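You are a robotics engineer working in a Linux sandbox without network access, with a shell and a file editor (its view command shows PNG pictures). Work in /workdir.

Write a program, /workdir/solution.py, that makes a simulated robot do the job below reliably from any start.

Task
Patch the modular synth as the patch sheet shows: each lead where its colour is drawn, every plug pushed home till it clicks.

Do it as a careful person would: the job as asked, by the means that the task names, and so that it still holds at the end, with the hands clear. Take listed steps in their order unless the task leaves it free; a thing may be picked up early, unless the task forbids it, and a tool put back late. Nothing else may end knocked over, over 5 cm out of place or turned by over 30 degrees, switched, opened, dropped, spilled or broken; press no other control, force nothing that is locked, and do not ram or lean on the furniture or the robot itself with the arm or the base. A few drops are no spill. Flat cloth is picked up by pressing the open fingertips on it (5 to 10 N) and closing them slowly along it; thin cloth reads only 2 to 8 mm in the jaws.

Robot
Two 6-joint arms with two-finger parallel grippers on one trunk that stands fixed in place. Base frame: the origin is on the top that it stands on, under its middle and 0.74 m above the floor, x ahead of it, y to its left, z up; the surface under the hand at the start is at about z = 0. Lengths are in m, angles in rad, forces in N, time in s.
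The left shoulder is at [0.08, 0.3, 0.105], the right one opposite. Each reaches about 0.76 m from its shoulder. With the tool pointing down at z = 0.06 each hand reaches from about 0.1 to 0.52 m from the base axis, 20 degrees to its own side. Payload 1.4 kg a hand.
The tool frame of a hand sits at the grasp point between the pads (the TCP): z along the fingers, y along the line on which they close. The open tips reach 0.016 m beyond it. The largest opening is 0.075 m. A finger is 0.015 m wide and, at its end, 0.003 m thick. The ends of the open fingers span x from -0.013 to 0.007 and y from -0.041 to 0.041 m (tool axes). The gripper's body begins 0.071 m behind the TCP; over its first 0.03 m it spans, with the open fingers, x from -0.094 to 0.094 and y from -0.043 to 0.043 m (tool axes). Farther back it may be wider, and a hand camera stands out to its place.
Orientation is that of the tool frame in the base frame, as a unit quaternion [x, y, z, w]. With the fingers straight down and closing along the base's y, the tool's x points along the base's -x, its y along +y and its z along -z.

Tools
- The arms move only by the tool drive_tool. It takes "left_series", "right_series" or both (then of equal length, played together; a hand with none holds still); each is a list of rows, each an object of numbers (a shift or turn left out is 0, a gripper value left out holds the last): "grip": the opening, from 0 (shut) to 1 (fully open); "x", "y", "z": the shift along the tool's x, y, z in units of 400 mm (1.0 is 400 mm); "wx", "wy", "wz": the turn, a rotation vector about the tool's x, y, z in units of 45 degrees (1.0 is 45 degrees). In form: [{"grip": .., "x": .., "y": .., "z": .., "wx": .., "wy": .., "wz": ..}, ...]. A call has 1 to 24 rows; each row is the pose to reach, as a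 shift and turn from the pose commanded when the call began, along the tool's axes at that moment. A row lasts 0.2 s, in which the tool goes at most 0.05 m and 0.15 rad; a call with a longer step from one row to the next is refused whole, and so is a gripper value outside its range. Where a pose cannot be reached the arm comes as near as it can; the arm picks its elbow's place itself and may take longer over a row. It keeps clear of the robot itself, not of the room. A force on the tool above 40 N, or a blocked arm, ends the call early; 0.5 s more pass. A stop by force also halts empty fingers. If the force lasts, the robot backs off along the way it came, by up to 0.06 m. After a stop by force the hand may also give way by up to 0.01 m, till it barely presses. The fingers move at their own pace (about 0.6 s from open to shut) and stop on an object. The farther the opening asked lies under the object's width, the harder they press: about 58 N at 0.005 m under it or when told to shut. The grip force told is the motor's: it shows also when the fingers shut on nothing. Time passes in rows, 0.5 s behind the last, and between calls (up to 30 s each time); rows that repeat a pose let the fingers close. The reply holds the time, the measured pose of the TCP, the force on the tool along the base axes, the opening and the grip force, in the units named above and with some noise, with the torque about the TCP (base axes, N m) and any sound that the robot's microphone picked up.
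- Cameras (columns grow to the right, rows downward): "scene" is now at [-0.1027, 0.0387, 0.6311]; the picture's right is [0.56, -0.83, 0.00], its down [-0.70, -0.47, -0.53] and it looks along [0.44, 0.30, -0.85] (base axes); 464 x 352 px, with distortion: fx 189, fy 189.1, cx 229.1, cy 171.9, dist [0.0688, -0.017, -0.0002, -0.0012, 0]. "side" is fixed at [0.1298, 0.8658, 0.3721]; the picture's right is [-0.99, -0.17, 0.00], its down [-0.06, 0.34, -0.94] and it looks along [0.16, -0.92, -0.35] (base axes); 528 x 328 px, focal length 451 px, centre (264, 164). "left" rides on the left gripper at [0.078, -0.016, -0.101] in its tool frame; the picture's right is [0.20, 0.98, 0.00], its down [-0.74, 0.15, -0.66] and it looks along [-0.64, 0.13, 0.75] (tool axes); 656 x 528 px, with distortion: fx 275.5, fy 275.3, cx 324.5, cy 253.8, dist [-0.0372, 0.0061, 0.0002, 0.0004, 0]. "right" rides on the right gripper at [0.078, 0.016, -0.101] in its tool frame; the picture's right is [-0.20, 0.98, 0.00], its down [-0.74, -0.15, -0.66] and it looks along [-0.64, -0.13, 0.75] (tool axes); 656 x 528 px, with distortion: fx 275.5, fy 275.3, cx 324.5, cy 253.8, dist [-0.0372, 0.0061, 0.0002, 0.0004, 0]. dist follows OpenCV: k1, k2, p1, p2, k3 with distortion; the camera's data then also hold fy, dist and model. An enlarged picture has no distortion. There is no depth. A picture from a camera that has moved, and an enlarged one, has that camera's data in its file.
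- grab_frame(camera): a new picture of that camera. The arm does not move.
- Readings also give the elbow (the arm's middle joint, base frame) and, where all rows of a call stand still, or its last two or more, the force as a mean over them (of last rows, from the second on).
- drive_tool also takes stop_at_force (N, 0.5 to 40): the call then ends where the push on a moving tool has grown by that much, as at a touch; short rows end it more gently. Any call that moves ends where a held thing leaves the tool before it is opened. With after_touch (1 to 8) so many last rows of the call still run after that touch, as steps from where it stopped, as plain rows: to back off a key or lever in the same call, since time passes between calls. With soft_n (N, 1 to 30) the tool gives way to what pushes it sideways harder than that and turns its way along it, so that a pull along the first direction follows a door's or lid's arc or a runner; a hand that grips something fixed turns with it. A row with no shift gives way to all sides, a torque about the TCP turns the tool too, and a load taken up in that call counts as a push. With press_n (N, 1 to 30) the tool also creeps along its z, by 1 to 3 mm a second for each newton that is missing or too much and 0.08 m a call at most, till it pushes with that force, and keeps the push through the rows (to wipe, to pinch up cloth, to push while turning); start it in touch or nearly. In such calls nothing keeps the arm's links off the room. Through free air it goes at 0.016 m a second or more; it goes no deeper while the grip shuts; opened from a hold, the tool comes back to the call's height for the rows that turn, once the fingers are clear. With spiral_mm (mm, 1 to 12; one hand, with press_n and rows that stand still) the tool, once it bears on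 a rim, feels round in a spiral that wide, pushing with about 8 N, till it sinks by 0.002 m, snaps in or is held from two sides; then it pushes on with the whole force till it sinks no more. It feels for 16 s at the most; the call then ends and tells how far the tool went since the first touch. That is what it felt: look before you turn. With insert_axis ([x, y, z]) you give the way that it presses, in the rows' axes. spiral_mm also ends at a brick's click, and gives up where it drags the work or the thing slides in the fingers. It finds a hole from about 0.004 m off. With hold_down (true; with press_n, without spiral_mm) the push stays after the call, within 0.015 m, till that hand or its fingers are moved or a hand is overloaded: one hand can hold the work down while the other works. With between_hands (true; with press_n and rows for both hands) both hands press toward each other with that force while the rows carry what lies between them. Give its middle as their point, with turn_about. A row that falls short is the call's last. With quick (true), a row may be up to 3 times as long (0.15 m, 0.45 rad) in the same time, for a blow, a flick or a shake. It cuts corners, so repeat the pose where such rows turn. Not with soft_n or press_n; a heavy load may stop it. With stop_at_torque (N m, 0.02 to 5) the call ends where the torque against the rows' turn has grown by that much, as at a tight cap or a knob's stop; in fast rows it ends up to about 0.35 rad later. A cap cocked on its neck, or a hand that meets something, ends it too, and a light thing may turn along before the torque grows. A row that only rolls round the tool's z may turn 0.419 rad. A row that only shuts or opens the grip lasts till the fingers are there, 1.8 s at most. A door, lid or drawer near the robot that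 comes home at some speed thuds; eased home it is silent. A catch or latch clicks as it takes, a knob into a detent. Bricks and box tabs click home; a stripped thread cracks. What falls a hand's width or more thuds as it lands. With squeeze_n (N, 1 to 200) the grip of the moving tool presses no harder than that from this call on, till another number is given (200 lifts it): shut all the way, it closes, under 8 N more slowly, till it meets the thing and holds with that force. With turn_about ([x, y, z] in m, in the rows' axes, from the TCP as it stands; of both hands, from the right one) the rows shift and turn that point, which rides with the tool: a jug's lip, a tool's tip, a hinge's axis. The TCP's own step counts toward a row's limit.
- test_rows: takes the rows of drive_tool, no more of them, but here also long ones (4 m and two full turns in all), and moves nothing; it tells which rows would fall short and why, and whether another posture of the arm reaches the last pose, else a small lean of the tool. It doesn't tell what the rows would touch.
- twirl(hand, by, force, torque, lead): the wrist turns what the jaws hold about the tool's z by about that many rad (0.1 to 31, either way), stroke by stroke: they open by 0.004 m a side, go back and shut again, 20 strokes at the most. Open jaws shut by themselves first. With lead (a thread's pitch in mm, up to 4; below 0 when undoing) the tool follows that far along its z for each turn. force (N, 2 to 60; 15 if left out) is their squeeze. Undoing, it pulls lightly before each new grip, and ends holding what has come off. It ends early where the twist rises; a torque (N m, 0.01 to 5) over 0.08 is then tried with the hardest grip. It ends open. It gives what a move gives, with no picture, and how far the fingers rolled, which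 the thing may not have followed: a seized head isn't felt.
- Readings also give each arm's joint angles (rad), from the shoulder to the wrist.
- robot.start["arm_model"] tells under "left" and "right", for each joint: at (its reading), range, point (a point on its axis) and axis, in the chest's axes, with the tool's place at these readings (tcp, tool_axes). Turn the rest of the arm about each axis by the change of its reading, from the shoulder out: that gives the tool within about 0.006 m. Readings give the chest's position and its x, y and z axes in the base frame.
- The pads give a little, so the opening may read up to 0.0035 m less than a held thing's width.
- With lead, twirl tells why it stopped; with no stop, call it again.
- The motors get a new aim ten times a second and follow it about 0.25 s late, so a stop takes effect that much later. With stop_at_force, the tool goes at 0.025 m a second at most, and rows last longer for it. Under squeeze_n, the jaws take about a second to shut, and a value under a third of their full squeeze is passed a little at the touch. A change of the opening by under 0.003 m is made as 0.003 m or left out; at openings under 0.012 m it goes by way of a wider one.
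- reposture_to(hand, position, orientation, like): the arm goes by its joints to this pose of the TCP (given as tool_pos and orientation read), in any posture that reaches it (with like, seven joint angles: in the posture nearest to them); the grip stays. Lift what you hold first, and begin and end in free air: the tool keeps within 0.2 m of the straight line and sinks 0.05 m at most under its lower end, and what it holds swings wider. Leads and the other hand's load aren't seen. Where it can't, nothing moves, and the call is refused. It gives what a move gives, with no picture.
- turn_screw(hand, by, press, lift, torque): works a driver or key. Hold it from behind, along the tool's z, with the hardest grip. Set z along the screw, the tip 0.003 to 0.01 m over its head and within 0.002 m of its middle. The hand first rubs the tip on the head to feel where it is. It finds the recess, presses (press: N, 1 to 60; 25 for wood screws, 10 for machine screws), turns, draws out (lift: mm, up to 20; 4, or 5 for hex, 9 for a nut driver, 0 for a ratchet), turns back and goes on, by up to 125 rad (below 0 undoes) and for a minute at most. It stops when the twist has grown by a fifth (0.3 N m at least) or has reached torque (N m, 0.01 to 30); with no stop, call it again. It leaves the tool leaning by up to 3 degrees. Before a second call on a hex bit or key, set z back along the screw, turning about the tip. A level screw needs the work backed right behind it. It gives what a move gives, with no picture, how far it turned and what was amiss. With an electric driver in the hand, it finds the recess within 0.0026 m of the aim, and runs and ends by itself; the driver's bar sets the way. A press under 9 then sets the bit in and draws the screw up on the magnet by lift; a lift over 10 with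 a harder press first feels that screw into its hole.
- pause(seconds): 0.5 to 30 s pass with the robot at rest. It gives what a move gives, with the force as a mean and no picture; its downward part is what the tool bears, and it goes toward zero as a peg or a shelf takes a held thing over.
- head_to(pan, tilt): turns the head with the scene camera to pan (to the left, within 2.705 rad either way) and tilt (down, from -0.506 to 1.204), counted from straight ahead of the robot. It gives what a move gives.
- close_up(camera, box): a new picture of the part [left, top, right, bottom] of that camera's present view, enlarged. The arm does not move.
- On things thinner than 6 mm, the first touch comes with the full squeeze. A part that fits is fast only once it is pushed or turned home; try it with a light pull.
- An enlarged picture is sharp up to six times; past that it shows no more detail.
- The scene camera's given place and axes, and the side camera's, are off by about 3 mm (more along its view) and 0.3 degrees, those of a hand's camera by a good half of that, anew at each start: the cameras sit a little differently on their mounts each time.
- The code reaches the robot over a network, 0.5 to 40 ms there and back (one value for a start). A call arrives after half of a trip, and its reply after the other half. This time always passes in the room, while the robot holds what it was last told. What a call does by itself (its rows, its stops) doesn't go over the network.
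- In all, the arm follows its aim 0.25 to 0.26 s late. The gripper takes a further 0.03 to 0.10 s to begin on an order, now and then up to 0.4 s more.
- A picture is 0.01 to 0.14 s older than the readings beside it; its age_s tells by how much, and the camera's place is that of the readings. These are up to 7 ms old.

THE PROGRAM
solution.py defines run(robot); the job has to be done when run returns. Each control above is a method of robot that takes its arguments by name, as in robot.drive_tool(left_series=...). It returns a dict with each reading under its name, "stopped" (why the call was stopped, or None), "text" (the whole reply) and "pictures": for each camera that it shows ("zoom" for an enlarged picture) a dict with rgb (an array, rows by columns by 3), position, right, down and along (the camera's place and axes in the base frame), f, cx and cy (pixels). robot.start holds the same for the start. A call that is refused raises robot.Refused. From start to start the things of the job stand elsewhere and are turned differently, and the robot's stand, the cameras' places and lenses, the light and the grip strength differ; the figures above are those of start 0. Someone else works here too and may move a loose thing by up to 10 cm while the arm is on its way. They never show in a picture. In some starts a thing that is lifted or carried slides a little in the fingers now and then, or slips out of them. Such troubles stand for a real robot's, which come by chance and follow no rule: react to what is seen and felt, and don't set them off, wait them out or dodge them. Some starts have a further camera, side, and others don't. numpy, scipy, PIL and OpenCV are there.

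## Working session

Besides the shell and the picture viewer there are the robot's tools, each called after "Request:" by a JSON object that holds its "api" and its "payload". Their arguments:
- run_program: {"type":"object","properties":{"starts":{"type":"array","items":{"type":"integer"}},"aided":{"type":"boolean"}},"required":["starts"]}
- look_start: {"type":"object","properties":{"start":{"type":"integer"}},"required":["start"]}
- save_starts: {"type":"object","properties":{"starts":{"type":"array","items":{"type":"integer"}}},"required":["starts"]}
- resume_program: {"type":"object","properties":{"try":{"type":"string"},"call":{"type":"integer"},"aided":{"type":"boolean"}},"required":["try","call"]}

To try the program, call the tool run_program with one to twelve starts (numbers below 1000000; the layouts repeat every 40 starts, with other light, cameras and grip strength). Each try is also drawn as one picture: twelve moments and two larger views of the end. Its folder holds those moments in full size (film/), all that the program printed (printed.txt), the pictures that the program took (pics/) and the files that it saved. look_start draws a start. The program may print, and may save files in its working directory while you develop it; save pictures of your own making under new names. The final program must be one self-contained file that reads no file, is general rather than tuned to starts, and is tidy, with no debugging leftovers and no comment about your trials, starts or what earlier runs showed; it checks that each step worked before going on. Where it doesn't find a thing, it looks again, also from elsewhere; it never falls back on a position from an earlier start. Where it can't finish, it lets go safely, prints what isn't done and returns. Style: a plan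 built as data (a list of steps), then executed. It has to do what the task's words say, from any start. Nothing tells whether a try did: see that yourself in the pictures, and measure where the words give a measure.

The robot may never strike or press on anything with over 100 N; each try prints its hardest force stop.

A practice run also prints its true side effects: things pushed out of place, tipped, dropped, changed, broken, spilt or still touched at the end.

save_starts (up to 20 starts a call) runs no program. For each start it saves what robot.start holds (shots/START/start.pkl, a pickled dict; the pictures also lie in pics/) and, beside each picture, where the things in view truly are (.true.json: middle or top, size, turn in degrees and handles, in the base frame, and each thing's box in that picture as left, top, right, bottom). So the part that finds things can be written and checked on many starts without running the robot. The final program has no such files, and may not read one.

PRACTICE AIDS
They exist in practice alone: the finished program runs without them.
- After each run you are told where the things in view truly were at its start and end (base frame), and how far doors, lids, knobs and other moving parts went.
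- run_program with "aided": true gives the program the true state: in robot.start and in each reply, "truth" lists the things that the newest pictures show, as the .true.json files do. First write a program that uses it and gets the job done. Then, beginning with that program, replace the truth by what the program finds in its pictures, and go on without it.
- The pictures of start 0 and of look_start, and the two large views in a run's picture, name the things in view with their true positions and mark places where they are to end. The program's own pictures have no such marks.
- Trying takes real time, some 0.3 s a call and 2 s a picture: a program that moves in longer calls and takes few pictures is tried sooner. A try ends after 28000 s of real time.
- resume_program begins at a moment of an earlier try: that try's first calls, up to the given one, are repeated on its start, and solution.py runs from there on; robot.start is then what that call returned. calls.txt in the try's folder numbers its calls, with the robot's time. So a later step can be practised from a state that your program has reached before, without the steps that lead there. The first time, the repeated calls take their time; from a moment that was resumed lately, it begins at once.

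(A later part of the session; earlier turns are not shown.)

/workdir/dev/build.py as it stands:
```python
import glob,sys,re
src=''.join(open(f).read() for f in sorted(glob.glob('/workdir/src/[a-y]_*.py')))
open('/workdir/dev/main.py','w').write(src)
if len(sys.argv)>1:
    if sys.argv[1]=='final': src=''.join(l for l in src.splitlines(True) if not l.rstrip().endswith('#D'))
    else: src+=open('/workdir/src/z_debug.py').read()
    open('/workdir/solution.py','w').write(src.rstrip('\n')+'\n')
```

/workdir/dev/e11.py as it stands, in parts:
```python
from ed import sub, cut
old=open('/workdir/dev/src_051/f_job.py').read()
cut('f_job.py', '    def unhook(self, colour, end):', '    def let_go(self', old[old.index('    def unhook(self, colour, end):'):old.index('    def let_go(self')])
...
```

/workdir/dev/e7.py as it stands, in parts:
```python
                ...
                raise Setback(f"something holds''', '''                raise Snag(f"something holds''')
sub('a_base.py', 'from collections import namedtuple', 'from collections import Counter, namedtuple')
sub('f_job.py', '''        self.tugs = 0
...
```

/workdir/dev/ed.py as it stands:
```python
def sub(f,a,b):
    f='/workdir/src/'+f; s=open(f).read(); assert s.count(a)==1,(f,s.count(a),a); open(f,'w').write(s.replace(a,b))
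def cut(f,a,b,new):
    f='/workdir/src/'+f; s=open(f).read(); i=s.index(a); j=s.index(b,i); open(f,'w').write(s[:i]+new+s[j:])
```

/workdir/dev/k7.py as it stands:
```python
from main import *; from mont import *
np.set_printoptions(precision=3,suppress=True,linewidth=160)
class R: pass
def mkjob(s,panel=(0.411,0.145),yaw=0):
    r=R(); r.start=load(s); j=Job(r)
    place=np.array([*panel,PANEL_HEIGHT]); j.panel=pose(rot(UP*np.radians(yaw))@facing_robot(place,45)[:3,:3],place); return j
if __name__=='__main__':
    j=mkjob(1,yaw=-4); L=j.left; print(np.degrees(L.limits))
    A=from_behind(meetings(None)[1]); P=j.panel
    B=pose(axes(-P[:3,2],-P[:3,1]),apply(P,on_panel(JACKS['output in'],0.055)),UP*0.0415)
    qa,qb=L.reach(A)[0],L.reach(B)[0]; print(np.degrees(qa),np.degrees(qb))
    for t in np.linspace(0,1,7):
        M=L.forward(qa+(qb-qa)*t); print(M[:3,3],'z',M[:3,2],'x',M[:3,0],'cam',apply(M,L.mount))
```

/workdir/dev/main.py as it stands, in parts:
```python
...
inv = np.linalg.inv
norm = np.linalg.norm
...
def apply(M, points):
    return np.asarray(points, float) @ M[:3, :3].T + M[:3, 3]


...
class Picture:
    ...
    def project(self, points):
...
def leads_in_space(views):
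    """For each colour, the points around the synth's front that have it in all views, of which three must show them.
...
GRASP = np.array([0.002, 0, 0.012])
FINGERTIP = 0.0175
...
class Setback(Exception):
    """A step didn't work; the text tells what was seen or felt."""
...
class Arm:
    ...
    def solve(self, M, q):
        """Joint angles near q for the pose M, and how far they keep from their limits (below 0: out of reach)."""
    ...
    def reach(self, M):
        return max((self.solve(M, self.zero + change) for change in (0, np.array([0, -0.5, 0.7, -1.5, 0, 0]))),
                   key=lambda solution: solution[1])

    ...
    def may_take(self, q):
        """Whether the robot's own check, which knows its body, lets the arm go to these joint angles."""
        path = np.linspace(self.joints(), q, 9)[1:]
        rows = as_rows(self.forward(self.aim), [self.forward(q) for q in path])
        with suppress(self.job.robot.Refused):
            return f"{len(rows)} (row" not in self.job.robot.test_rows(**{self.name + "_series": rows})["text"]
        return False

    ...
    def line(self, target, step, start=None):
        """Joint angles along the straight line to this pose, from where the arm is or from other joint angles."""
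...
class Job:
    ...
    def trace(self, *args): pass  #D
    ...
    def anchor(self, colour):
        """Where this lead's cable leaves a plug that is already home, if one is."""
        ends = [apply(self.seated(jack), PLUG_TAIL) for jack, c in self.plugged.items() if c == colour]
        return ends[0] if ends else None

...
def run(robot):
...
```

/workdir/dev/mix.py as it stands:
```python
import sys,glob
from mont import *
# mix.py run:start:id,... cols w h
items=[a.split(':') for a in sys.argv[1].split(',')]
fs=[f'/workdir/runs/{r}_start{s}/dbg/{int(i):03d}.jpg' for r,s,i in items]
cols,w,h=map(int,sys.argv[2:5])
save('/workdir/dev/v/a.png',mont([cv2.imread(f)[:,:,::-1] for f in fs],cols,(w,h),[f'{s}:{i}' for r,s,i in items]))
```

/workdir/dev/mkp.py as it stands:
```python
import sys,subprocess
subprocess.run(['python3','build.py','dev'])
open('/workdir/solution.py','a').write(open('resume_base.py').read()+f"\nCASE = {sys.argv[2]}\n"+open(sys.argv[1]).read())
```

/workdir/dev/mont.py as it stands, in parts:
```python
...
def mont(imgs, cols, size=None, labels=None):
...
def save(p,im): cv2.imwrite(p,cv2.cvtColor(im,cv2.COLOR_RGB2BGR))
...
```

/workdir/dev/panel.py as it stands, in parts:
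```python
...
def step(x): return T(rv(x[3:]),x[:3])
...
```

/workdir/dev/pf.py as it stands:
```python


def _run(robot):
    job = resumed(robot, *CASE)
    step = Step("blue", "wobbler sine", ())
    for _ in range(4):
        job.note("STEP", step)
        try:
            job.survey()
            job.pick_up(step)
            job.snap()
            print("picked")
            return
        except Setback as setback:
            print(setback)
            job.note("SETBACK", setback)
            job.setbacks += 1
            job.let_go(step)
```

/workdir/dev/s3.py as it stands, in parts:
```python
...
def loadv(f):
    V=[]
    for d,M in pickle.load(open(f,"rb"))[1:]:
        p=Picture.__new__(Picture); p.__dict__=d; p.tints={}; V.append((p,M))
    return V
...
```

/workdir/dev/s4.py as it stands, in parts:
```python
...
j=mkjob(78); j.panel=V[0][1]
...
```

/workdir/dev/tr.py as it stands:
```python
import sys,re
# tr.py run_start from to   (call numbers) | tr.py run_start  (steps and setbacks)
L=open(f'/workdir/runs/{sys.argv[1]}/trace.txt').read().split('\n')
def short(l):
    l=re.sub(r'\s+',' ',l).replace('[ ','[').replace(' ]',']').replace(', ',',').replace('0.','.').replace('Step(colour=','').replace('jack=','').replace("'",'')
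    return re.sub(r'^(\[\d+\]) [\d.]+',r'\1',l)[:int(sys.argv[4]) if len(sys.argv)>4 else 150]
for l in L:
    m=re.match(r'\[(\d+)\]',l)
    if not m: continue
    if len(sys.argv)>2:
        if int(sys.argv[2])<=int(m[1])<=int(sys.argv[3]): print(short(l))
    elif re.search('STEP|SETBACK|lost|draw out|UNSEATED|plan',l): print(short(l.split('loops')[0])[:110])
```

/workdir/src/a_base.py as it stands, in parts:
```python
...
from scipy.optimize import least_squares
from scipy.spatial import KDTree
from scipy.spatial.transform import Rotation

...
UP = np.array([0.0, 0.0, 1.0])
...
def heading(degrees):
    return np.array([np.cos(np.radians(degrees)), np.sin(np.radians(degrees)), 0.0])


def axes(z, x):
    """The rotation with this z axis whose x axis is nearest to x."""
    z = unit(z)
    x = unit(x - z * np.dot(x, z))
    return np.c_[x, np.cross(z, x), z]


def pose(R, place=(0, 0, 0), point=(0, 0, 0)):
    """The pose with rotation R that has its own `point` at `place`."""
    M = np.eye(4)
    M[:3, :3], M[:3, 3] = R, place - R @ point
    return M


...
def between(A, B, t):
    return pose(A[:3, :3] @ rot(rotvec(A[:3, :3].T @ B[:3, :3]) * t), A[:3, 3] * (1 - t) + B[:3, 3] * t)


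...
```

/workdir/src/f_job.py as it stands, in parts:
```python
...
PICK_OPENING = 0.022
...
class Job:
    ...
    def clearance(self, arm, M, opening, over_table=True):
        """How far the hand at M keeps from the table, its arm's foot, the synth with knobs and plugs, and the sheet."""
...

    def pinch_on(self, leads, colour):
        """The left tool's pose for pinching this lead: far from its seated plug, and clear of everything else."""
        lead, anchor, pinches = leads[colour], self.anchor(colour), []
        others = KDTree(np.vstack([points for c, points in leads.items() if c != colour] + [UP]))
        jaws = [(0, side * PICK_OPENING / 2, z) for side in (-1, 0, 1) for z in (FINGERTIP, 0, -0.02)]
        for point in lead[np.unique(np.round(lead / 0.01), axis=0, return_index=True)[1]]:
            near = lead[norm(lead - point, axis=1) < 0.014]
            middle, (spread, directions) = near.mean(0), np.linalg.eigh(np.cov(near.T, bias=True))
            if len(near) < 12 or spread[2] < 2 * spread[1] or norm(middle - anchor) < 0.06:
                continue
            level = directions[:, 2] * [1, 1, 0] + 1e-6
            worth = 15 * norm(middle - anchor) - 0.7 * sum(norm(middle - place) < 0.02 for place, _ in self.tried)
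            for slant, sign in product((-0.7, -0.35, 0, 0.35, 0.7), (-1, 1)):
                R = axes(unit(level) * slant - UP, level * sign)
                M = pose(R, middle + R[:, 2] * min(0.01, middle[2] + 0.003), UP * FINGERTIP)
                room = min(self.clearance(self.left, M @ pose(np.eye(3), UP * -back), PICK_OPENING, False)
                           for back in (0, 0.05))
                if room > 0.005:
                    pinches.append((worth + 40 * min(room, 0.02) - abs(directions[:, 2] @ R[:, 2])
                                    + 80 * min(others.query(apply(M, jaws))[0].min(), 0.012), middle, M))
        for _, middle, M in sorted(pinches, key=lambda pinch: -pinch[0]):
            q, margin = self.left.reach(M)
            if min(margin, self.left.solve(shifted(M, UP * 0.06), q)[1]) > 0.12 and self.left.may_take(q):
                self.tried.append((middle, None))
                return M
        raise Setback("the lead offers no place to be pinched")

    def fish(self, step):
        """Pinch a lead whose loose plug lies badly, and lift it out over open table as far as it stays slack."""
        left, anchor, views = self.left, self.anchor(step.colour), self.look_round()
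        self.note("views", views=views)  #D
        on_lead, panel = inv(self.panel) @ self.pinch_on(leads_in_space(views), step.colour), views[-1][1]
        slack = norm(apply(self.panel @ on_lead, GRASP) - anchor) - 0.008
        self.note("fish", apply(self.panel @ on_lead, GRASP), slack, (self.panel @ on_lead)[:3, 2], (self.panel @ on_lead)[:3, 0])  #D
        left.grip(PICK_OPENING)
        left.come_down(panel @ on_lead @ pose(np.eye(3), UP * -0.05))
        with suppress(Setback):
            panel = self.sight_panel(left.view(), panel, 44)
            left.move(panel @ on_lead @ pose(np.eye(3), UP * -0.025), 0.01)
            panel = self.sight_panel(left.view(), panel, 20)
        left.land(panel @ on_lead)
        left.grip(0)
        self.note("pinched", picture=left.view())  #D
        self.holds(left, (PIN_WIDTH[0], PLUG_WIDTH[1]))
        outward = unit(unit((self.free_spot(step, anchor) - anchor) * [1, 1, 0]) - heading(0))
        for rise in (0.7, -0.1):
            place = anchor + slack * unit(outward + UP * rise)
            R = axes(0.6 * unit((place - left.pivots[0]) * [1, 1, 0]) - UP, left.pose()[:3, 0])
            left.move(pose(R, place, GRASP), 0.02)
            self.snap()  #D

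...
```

Request:
{"api": "resume_program", "payload": {"try": "055_start228", "call": 374}}

```text
start 228: the program ran to its end; ended at 637 s after 225 calls; force stops 0; side effects: none; picture: runs/059_start228/film.png
truly, at the start (base frame, m): yellow synth lead middle [0.273, 0.423, 0.003]; yellow patch plug middle [0.238, 0.324, 0.006], turned 152.0 degrees; yellow patch plug middle [0.276, 0.318, 0.006], turned 32.0 degrees; red synth lead middle [0.19, -0.037, 0.003]; red patch plug middle [0.2, 0.068, 0.006], turned 153.0 degrees; red patch plug middle [0.237, 0.058, 0.006], turned 7.0 degrees; blue synth lead middle [0.266, -0.034, 0.003]; blue patch plug middle [0.301, 0.065, 0.006], turned -15.0 degrees; blue patch plug middle [0.334, 0.047, 0.006], turned 35.0 degrees; green synth lead middle [0.365, 0.288, 0.002]; green patch plug middle [0.295, 0.209, 0.006], turned -23.0 degrees; green patch plug middle [0.327, 0.189, 0.006], turned 105.0 degrees; sequencer knob middle [0.454, 0.316, 0.103], turned to 135.0 degrees (shut 0.0, open 270.0); oscillator knob middle [0.453, 0.26, 0.103], turned to 0.0 degrees (shut 0.0, open 270.0); filter knob middle [0.452, 0.204, 0.103], turned to 270.0 degrees (shut 0.0, open 270.0); modular synth middle [0.449, 0.204, 0.063], turned -91.0 degrees
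truly, at the end (base frame, m): yellow synth lead middle [0.273, 0.423, 0.003]; yellow patch plug middle [0.238, 0.324, 0.006], turned 152.0 degrees; yellow patch plug middle [0.276, 0.318, 0.006], turned 32.0 degrees; red synth lead middle [0.189, -0.036, 0.003]; red patch plug middle [0.2, 0.068, 0.006], turned 153.0 degrees; red patch plug middle [0.237, 0.058, 0.006], turned 12.0 degrees; blue synth lead middle [0.351, 0.173, 0.088]; blue patch plug middle [0.395, 0.073, 0.055], turned 141.0 degrees; blue patch plug middle [0.434, 0.199, 0.079], turned 112.0 degrees; green synth lead middle [0.325, 0.172, 0.064]; green patch plug middle [0.398, 0.101, 0.053], turned -127.0 degrees; green patch plug middle [0.408, 0.199, 0.053], turned -68.0 degrees; white piano key middle [0.309, -0.264, 0.008], turned -91.0 degrees; white piano key middle [0.309, -0.213, 0.008], turned -90.0 degrees; white piano key middle [0.308, -0.162, 0.008], turned -90.0 degrees; white piano key middle [0.306, -0.111, 0.008], turned -90.0 degrees
truly, parts that move: sequencer knob turns from 0 (shut) to 270 (open) degrees: 135 at the start, 134.3 to 135 on the way, 134.3 at the end; oscillator knob turns from 0 (shut) to 270 (open) degrees: 0 at the start, 0 to 0 on the way, 0 at the end; filter knob turns from 0 (shut) to 270 (open) degrees: 270 at the start, 270 to 270 on the way, 270 at the end; wobbler knob turns from 0 (shut) to 270 (open) degrees: 135 at the start, 135 to 135 on the way, 135 at the end; output knob turns from 0 (shut) to 270 (open) degrees: 0 at the start, 0 to 0 on the way, 0 at the end
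the plug lay badly and has been pulled out by its cable first
the plug lay badly and has been pulled out by its cable first
the plug lay where it can't be gripped and has been raked out first
the plug lay badly and has been pulled out by its cable first
```

```bash
cd /workdir/dev; python3 tr.py 059_start228 0 230 120 | grep "<\|fish\|grip left 0\|SETB\|touched" | grep -v snap; ls ../runs/059_start228/*.pkl; python3 - <<'E'
import subprocess,glob,re
ids=[int(re.search(r'<(\d+)>',l)[1]) for l in open('/workdir/runs/059_start228/trace.txt') if re.search('> (panel at|pinched|snap)',l)]
subprocess.run(['python3','mix.py',','.join(f'059:228:{i}' for i in ids[:16]),'4','440','300'])
E
```

```text
[13] <001> panel at [.452 .209 .075] -6.1
[16] <002> plugs blue [.65,.5] [(([.425,.059]),(54.0),None)]
[40] fish [.318 .137 .067] .116970147300337 [.123 -.307 -.944] [-.35 .876 -.33]
[54] grip left 0 .0015
[55] <003> pinched
[63] SETBACK the plug lay badly and has been pulled out by its cable first
[75] <006> panel at [.452 .209 .075] -6.0
[78] <007> plugs blue [.52,.5] [(([.416,.213]),(3.0),None)]
[100] fish [.295 .195 .066] .12193198648754838 [. . -1.] [-.087 .996 -.]
[114] grip left 0 .0015
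[115] <008> pinched
[123] SETBACK the plug lay badly and has been pulled out by its cable first
[135] <011> panel at [.452 .209 .075] -6.0
[138] <012> plugs blue [.51] [(([.422,.193]),(-48.0),None)]
[139] grip left 0 .0
[144] <013> watch left .18 .28 [-21.7 2.3 11.9] [42. 38. 7.] in tool [26.1 -22.7 7.4]
[145] <014> watch left .24 1.0 [19.3 -1.7 57.9] [31. 28. 25.] in tool [42.5 -79.7 42.8]
[148] <015> watch left .87 1.0 [-3.6 -.4 2.4] [. -. .] in tool [38.9 -11.8 5.1]
[154] SETBACK the plug lay where it cant be gripped and has been raked out first
[166] <018> panel at [.452 .209 .075] -6.0
[169] <019> plugs blue [.51] [(([.422,.193]),(-48.0),None)]
[191] fish [.305 .179 .082] .11130029608451794 [.319 -.086 -.944] [-.911 .247 -.33]
[203] grip left 0 .0015
[204] <020> pinched
[212] SETBACK the plug lay badly and has been pulled out by its cable first
../runs/059_start228/views190.pkl
../runs/059_start228/views38.pkl
../runs/059_start228/views99.pkl
```

View /workdir/dev/v/a.png

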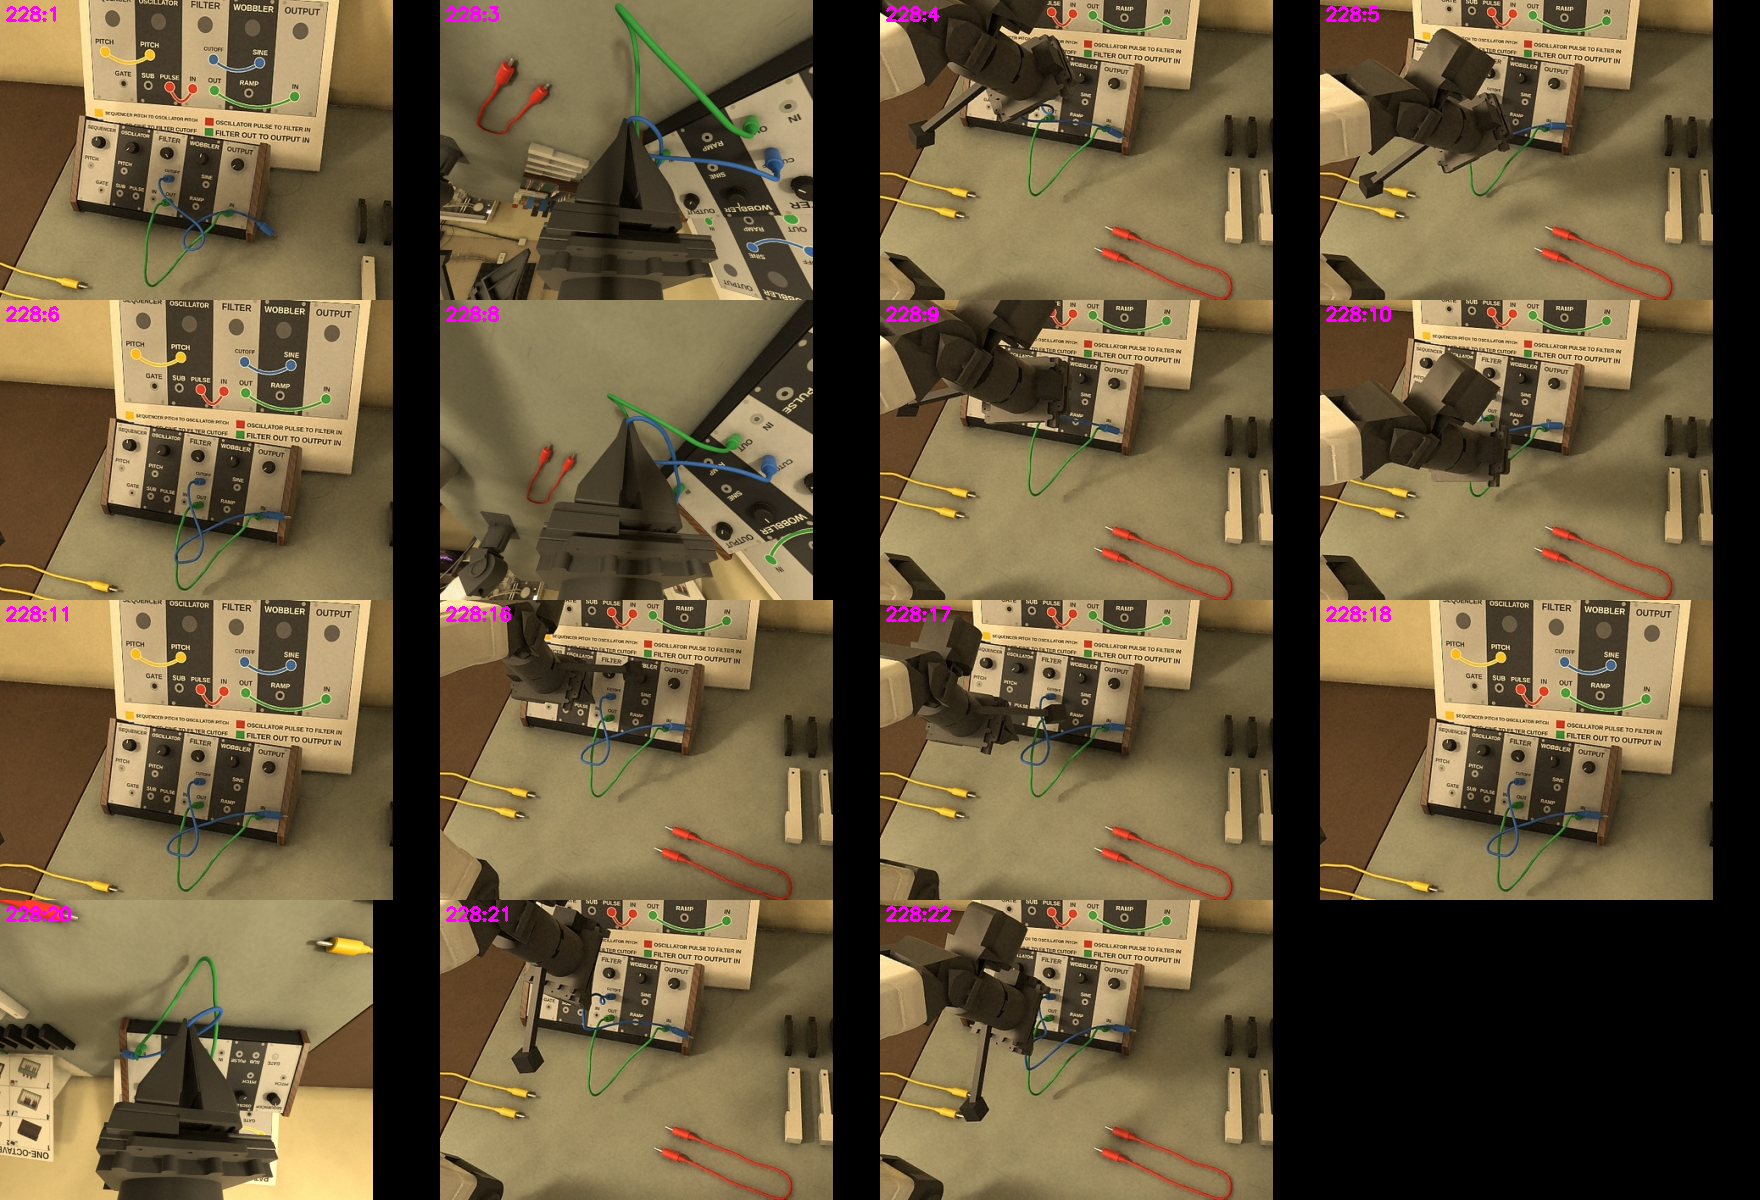

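```bash
cd /workdir/dev; cat > s5.py <<'E'
from s3 import loadv
from k7 import *
import sys,time
from scipy.sparse.csgraph import dijkstra
from scipy.spatial.distance import cdist
ims=[]
for f,jack in [a.split(':') for a in sys.argv[1:]]:
    V=loadv(f); j=mkjob(78); j.panel=V[0][1]; j.plugged={jack:'blue'}; a=j.anchor('blue')
    lead=leads_in_space(V)['blue']
    nodes=lead[np.unique(np.round(lead/0.008),axis=0,return_index=True)[1]]
    nodes=np.array([a]+[lead[norm(lead-p,axis=1)<0.008].mean(0) for p in nodes])
    D=cdist(nodes,nodes)
    cost,pred=dijkstra(D*(1+(D>0.016)*D/0.004)+1e-9,indices=0,return_predecessors=True)
    s=np.zeros(len(nodes))
    for i in np.argsort(cost)[1:]: s[i]=s[pred[i]]+D[i,pred[i]]
    print(len(nodes),s.max())
    for p,seen in V:
        im=p.rgb.astype(np.uint8); uv=p.project(apply(seen@inv(j.panel),nodes)).astype(int)
        for i in range(1,len(nodes)):
            col=cv2.applyColorMap(np.uint8([[min(255,s[i]/0.36*255)]]),cv2.COLORMAP_JET)[0,0][::-1].tolist()
            cv2.line(im,uv[i].tolist(),uv[pred[i]].tolist(),col,1); cv2.circle(im,uv[i].tolist(),2,col,-1)
        c=uv.mean(0).astype(int); r=130
        ims.append(im[max(0,c[1]-r):c[1]+r,max(0,c[0]-r):c[0]+r])
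save('v/a.png',mont(ims,4,(400,400),[str(i) for i in range(len(ims))]))
E
python3 s5.py "../runs/059_start228/views38.pkl:filter cutoff" "../runs/059_start228/views99.pkl:filter cutoff" "views78.pkl:filter cutoff"
```

```text
151 0.2288943808506904
171 0.21984095807471504
140 0.24233865693675163
```

View /workdir/dev/v/a.png

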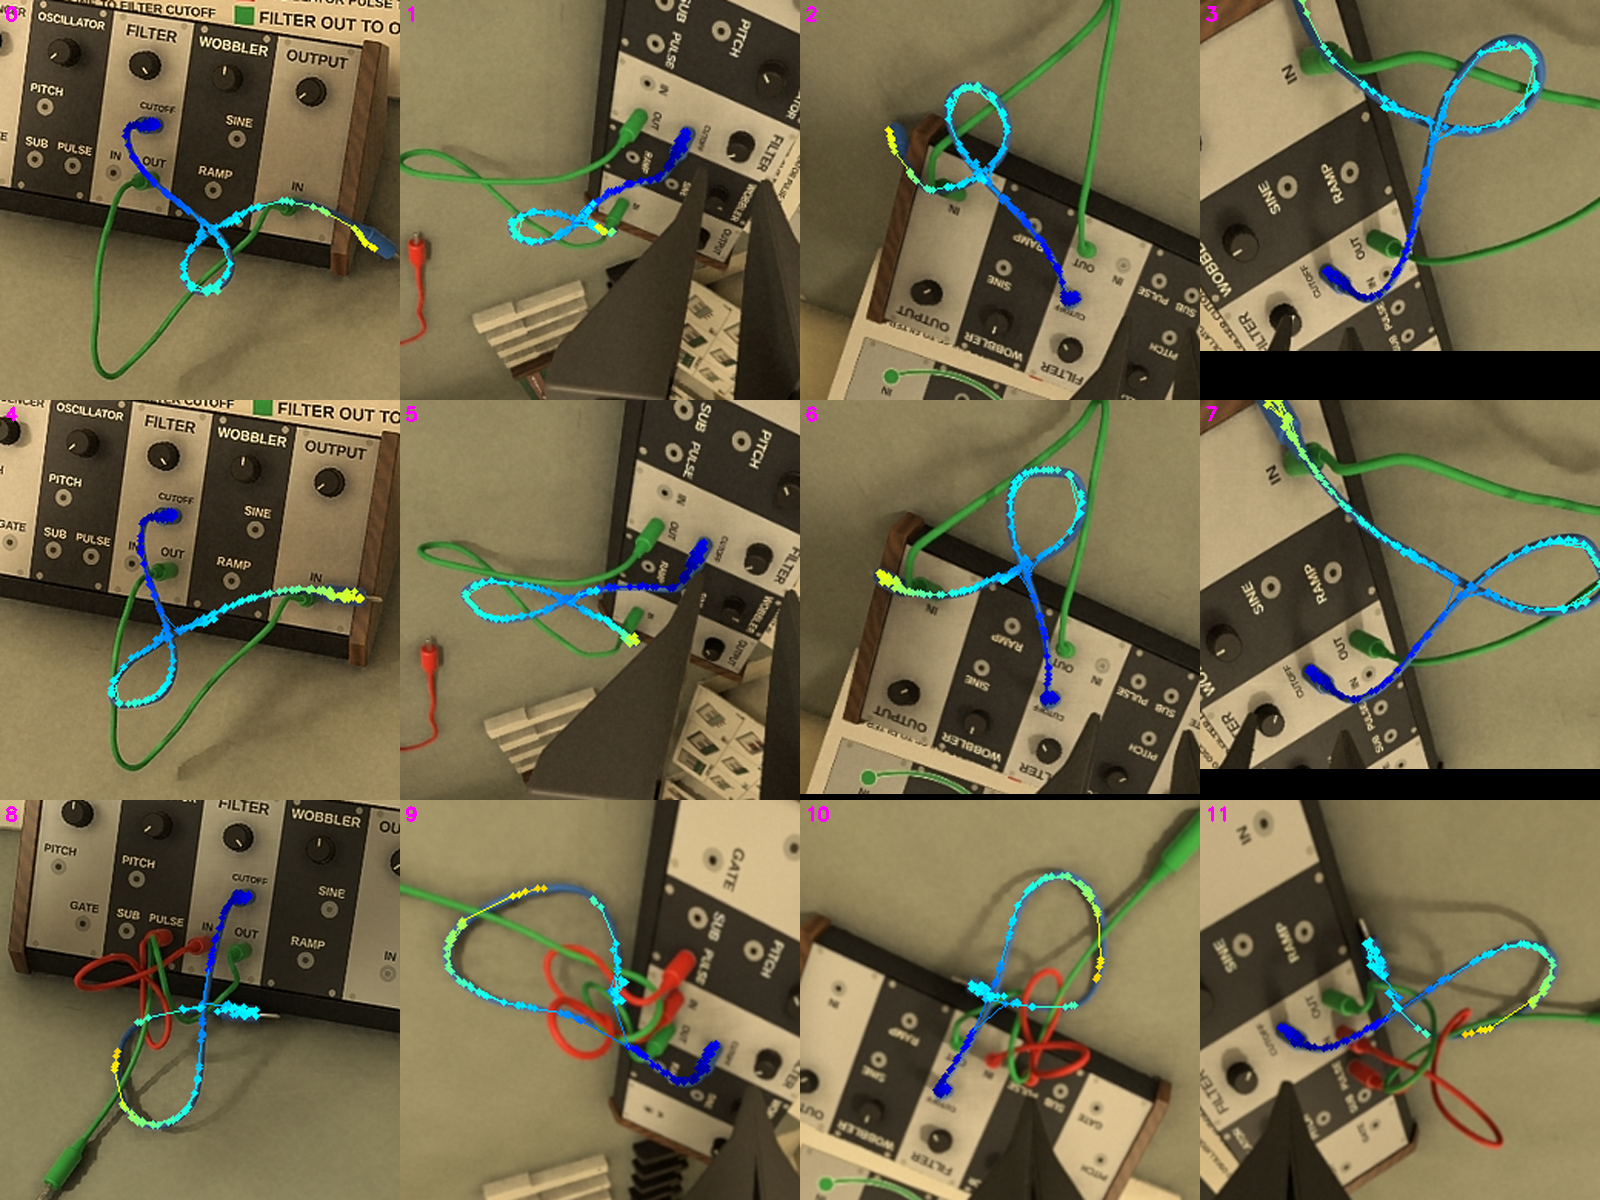

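```bash
cd /workdir/dev; cat >> ../src/d_table.py <<'E'
def along_lead(points, anchor):
    """Places along the middle of this lead, each with its direction and the least length of cable up to the anchor."""
    seeds = points[np.unique(np.round(points / 0.008), axis=0, return_index=True)[1]]
    places = np.array([anchor] + [points[norm(points - seed, axis=1) < 0.008].mean(0) for seed in seeds])
    hops = norm(places[:, None] - places, axis=2)
    costs, before = dijkstra(np.where(hops < 0.016, hops + 1e-6, hops ** 2 / 0.004), indices=0,
                             return_predecessors=True)
    lengths = np.zeros(len(places))
    for i in np.argsort(costs)[1:]:
        lengths[i] = lengths[before[i]] + hops[i, before[i]]
    for place, length in zip(places[1:], lengths[1:]):
        near = points[norm(points - place, axis=1) < 0.014]
        spread, directions = np.linalg.eigh(np.cov(near.T, bias=True))
        if len(near) >= 10 and spread[2] > 2 * spread[1]:
            yield place, directions[:, 2], length


E
python3 - <<'E'
from ed import *
cut('f_job.py','    def pinch_on(self','    def fish(self','''    def pinch_on(self, leads, colour):
        """The left tool's pose for pinching this lead far from its seated plug, and the length of cable between."""
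        others = KDTree(np.vstack([points for c, points in leads.items() if c != colour] + [UP]))
        jaws = [(0, side * PICK_OPENING / 2, z) for side in (-1, 0, 1) for z in (FINGERTIP, 0, -0.02)]
        aims = [-UP] + [heading(toward) * slant - UP for toward in range(-120, 121, 40) for slant in (0.45, 0.9)]
        pinches = []
        for place, direction, length in along_lead(leads[colour], self.anchor(colour)):
            worth = 15 * length - 0.7 * sum(norm(place - tried) < 0.02 for tried, _ in self.tried)
            for aim, sense in product(aims if length > 0.08 else [], (-1, 1)):
                R = axes(aim, direction * sense)
                M = pose(R, place + R[:, 2] * min(0.008, place[2] + 0.003), UP * FINGERTIP)
                room = self.clearance(self.left, M, PICK_OPENING, False)
                if room > 0.002:
                    askew = abs(direction @ R[:, 2]) + abs(R[2, 1]) * (3 if place[2] < 0.014 else 0.3)
                    free = others.query(apply(M, jaws))[0].min()
                    pinches.append((worth - askew + 40 * min(room, 0.015) + 80 * min(free, 0.012), place, length, M))
        for _, place, length, M in sorted(pinches, key=lambda pinch: -pinch[0]):
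            (q, margin), before = self.left.reach(M), M @ pose(np.eye(3), UP * -0.05)
            if (min(margin, self.left.solve(before, q)[1]) > 0.12
                    and self.clearance(self.left, before, PICK_OPENING) > 0.01 and self.left.may_take(q)):
                self.tried.append((place, None))
                return M, length
        raise Setback("the lead offers no place to be pinched")

''')
sub('f_job.py','''        on_lead, panel = inv(self.panel) @ self.pinch_on(leads_in_space(views), step.colour), views[-1][1]
        slack = norm(apply(self.panel @ on_lead, GRASP) - anchor) + 0.01
'''.replace('+ 0.01','- 0.008'),'''        pinch, length = self.pinch_on(leads_in_space(views), step.colour)
        on_lead, panel, slack = inv(self.panel) @ pinch, views[-1][1], min(0.9 * length, 0.21)
''')
sub('a_base.py','from scipy.spatial import KDTree\n','from scipy.sparse.csgraph import dijkstra\nfrom scipy.spatial import KDTree\n')
E
python3 build.py; cat > s4.py <<'E'
from s3 import loadv
from k7 import *
import sys,time
PATCH = {"yellow": ["sequencer pitch", "oscillator pitch"], "red": ["oscillator pulse", "filter in"], "blue": ["filter cutoff", "wobbler sine"], "green": ["filter out", "output in"]}
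out=[]
for f,colour,jacks in [a.split(':') for a in sys.argv[1:]]:
    V=loadv(f); j=mkjob(78); j.panel=V[0][1]
    j.plugged={k:c for c in PATCH for k in PATCH[c] if k in jacks.split(',')}
    j.left.may_take=lambda q:True
    L=leads_in_space(V)
    ims=[p.rgb.astype(np.uint8) for p,_ in V]
    for k in range(3):
        t=time.time(); M,s=j.pinch_on(L,colour); print(round(time.time()-t,1),apply(M,UP*FINGERTIP),M[:3,2],M[:3,0],round(s,3),round(j.clearance(j.left,M,0.022,False),3))
        for im,(p,seen) in zip(ims,V):
            for s in (-1,1):
                a,b=p.project(apply(seen@inv(j.panel)@M,[(0,s*0.011,FINGERTIP),(0,s*0.011,-0.01)])).astype(int).tolist()
                cv2.line(im,a,b,((255,0,255),(0,255,255),(255,128,0))[k],2)
    for im,(p,seen) in zip(ims,V):
        c=p.project(apply(seen@inv(j.panel),L[colour])).mean(0).astype(int); r=160
        out.append(im[max(0,c[1]-r):c[1]+r,max(0,c[0]-r):c[0]+r])
save('v/a.png',mont(out,4,(360,360),[str(i) for i in range(len(out))]))
E
python3 s4.py "../runs/059_start228/views38.pkl:blue:filter cutoff,filter out,output in" "../runs/059_start228/views99.pkl:blue:filter cutoff,filter out,output in" "views78.pkl:blue:oscillator pulse,filter in,filter out,filter cutoff"
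```

```text
1.1 [0.394 0.048 0.022] [ 0.314  0.264 -0.912] [0.185 0.925 0.331] 0.229 0.01
1.0 [0.397 0.063 0.04 ] [ 0.512  0.43  -0.743] [0.272 0.74  0.615] 0.208 0.002
1.0 [0.394 0.048 0.022] [ 0.314  0.264 -0.912] [0.185 0.925 0.331] 0.229 0.01
1.6 [0.401 0.082 0.055] [ 0.512  0.43  -0.743] [-0.217  0.902  0.372] 0.204 0.006
1.6 [0.294 0.192 0.062] [-0. -0. -1.] [-0.034  0.999  0.   ] 0.156 0.059
1.7 [0.304 0.173 0.065] [-0. -0. -1.] [-0.854  0.52   0.   ] 0.134 0.041
1.2 [ 0.294  0.191 -0.002] [-0. -0. -1.] [0.642 0.767 0.   ] 0.187 0.032
1.2 [0.288 0.172 0.003] [-0. -0. -1.] [-0.178  0.984  0.   ] 0.165 0.028
1.2 [0.304 0.154 0.007] [ 0.41   0.    -0.912] [-0.807  0.467 -0.363] 0.143 0.022
```

```bash
cd /workdir/dev; python3 mkp.py pf.py '228, ["output in","filter out","filter cutoff"]'; cat > fs.py <<'E'
import subprocess,re,sys
r,s=sys.argv[1].split('_start')
subprocess.run(f'python3 tr.py {sys.argv[1]} 0 9999 120 | grep "plugs\\|fish\\|grip left 0\\|SETB\\|touched" | cut -c1-130',shell=True)
ids=[int(re.search(r'<(\d+)>',l)[1]) for l in open(f'/workdir/runs/{sys.argv[1]}/trace.txt') if re.search('> (panel at|pinched|snap)',l)]
subprocess.run(['python3','mix.py',','.join(f'{r}:{s}:{i}' for i in ids[:12]),'4','380','300'])
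E
```

```text
(no output)
```

Request:
{"api": "resume_program", "payload": {"try": "055_start228", "call": 374}}

```text
start 228: the program ran to its end; ended at 506 s after 99 calls; force stops 0; side effects: modular blue lead a is still touched; picture: runs/060_start228/film.png
truly, at the start (base frame, m): yellow synth lead middle [0.273, 0.423, 0.003]; yellow patch plug middle [0.238, 0.324, 0.006], turned 152.0 degrees; yellow patch plug middle [0.276, 0.318, 0.006], turned 32.0 degrees; red synth lead middle [0.19, -0.037, 0.003]; red patch plug middle [0.2, 0.068, 0.006], turned 153.0 degrees; red patch plug middle [0.237, 0.058, 0.006], turned 7.0 degrees; blue synth lead middle [0.266, -0.034, 0.003]; blue patch plug middle [0.301, 0.065, 0.006], turned -15.0 degrees; blue patch plug middle [0.334, 0.047, 0.006], turned 35.0 degrees; green synth lead middle [0.365, 0.288, 0.002]; green patch plug middle [0.295, 0.209, 0.006], turned -23.0 degrees; green patch plug middle [0.327, 0.189, 0.006], turned 105.0 degrees; sequencer knob middle [0.454, 0.316, 0.103], turned to 135.0 degrees (shut 0.0, open 270.0); oscillator knob middle [0.453, 0.26, 0.103], turned to 0.0 degrees (shut 0.0, open 270.0); filter knob middle [0.452, 0.204, 0.103], turned to 270.0 degrees (shut 0.0, open 270.0); modular synth middle [0.449, 0.204, 0.063], turned -91.0 degrees
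truly, at the end (base frame, m): yellow synth lead middle [0.273, 0.423, 0.003]; yellow patch plug middle [0.238, 0.324, 0.006], turned 152.0 degrees; yellow patch plug middle [0.276, 0.318, 0.006], turned 32.0 degrees; red synth lead middle [0.189, -0.036, 0.003]; red patch plug middle [0.2, 0.068, 0.006], turned 153.0 degrees; red patch plug middle [0.237, 0.058, 0.006], turned 12.0 degrees; blue synth lead middle [0.312, 0.203, 0.105]; blue patch plug middle [0.203, 0.179, 0.153], turned -42.0 degrees; blue patch plug middle [0.434, 0.199, 0.079], turned 112.0 degrees; green synth lead middle [0.322, 0.173, 0.075]; green patch plug middle [0.398, 0.101, 0.053], turned -128.0 degrees; green patch plug middle [0.408, 0.199, 0.053], turned -68.0 degrees; white piano key middle [0.309, -0.264, 0.008], turned -91.0 degrees; white piano key middle [0.309, -0.213, 0.008], turned -90.0 degrees; white piano key middle [0.308, -0.162, 0.008], turned -90.0 degrees; white piano key middle [0.306, -0.111, 0.008], turned -90.0 degrees
truly, parts that move: sequencer knob turns from 0 (shut) to 270 (open) degrees: 135 at the start, 134.3 to 135 on the way, 134.3 at the end; oscillator knob turns from 0 (shut) to 270 (open) degrees: 0 at the start, 0 to 0 on the way, 0 at the end; filter knob turns from 0 (shut) to 270 (open) degrees: 270 at the start, 270 to 270 on the way, 270 at the end; wobbler knob turns from 0 (shut) to 270 (open) degrees: 135 at the start, 135 to 135 on the way, 135 at the end; output knob turns from 0 (shut) to 270 (open) degrees: 0 at the start, 0 to 0 on the way, 0 at the end
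the plug lay badly and has been pulled out by its cable first
picked
```

```bash
cd /workdir/dev; python3 fs.py 060_start228; python3 tr.py 055_start75 836 847 | grep -v err | head -3;  python3 mkp.py pf.py '75, ["output in","filter out","filter cutoff","sequencer pitch","oscillator pitch","oscillator pulse","filter in"]'
```

```text
[16] <002> plugs blue [.65,.51] [(([.425,.059]),(54.0),None)]
[39] fish [.393 .049 .028] .20587641484884642 [.314 .264 -.912] [.185 .925 .331]
[52] grip left 0 .0099
[67] SETBACK the plug lay badly and has been pulled out by its cable first
[83] <007> plugs blue [.92,.67] [(([.199,.175]),(-138.0),([.05,8. ,. ,.]))]
[93] grip left 0 .0102
[838] synth .46 [.425 .19 .074]
[838] <171> panel at [.427 .19 .075] -4.7
[841] STEP blue,wobbler sine,loops=())
```

Request:
{"api": "resume_program", "payload": {"try": "055_start75", "call": 841}}

```text
start 75: the program ran to its end; ended at 1012 s after 95 calls; force stops 0; side effects: modular blue lead a is still touched; picture: runs/061_start75/film.png
truly, at the start (base frame, m): yellow synth lead middle [0.277, 0.357, 0.003]; yellow patch plug middle [0.218, 0.27, 0.006], turned 153.0 degrees; yellow patch plug middle [0.252, 0.255, 0.006], turned 159.0 degrees; red synth lead middle [0.191, 0.044, 0.003]; red patch plug middle [0.212, 0.147, 0.006], turned 147.0 degrees; red patch plug middle [0.247, 0.133, 0.006], turned 1.0 degrees; blue synth lead middle [0.305, 0.05, 0.003]; blue patch plug middle [0.297, 0.154, 0.006], turned 8.0 degrees; blue patch plug middle [0.334, 0.151, 0.006], turned 54.0 degrees; green synth lead middle [0.322, 0.331, 0.004]; green patch plug middle [0.304, 0.227, 0.006], turned 1.0 degrees; green patch plug middle [0.341, 0.227, 0.006], turned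 2.0 degrees; sequencer knob middle [0.454, 0.307, 0.103], turned to 135.0 degrees (shut 0.0, open 270.0); oscillator knob middle [0.449, 0.251, 0.103], turned to 0.0 degrees (shut 0.0, open 270.0); filter knob middle [0.445, 0.195, 0.103], turned to 270.0 degrees (shut 0.0, open 270.0); black piano key middle [0.448, -0.27, 0.014], turned -89.0 degrees
truly, at the end (base frame, m): yellow synth lead middle [0.371, 0.249, 0.077]; yellow patch plug middle [0.421, 0.264, 0.079], turned -169.0 degrees; yellow patch plug middle [0.425, 0.32, 0.079], turned -8.0 degrees; red synth lead middle [0.382, 0.228, 0.088]; red patch plug middle [0.391, 0.213, 0.053], turned 105.0 degrees; red patch plug middle [0.393, 0.242, 0.053], turned 98.0 degrees; blue synth lead middle [0.339, 0.172, 0.096]; blue patch plug middle [0.263, 0.14, 0.16], turned 44.0 degrees; blue patch plug middle [0.414, 0.186, 0.079], turned 104.0 degrees; green synth lead middle [0.347, 0.173, 0.076]; green patch plug middle [0.389, 0.186, 0.053], turned -59.0 degrees; green patch plug middle [0.381, 0.088, 0.053], turned -35.0 degrees; wobbler knob middle [0.44, 0.139, 0.103], turned to 135.0 degrees (shut 0.0, open 270.0); output knob middle [0.436, 0.084, 0.103], turned to 0.0 degrees (shut 0.0, open 270.0); filter knob middle [0.445, 0.195, 0.103], turned to 270.0 degrees (shut 0.0, open 270.0); white piano key middle [0.309, -0.213, 0.008], turned -90.0 degrees
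truly, parts that move: sequencer knob turns from 0 (shut) to 270 (open) degrees: 135 at the start, 135 to 135 on the way, 135 at the end; oscillator knob turns from 0 (shut) to 270 (open) degrees: 0 at the start, 0 to 0 on the way, 0 at the end; filter knob turns from 0 (shut) to 270 (open) degrees: 270 at the start, 270 to 270 on the way, 270 at the end; wobbler knob turns from 0 (shut) to 270 (open) degrees: 135 at the start, 135 to 135 on the way, 135 at the end; output knob turns from 0 (shut) to 270 (open) degrees: 0 at the start, 0 to 0 on the way, 0 at the end
the plug lay badly and has been pulled out by its cable first
picked
```

```bash
cd /workdir/dev; python3 build.py dev; cp -r ../src src_062
```

```text
(no output)
```

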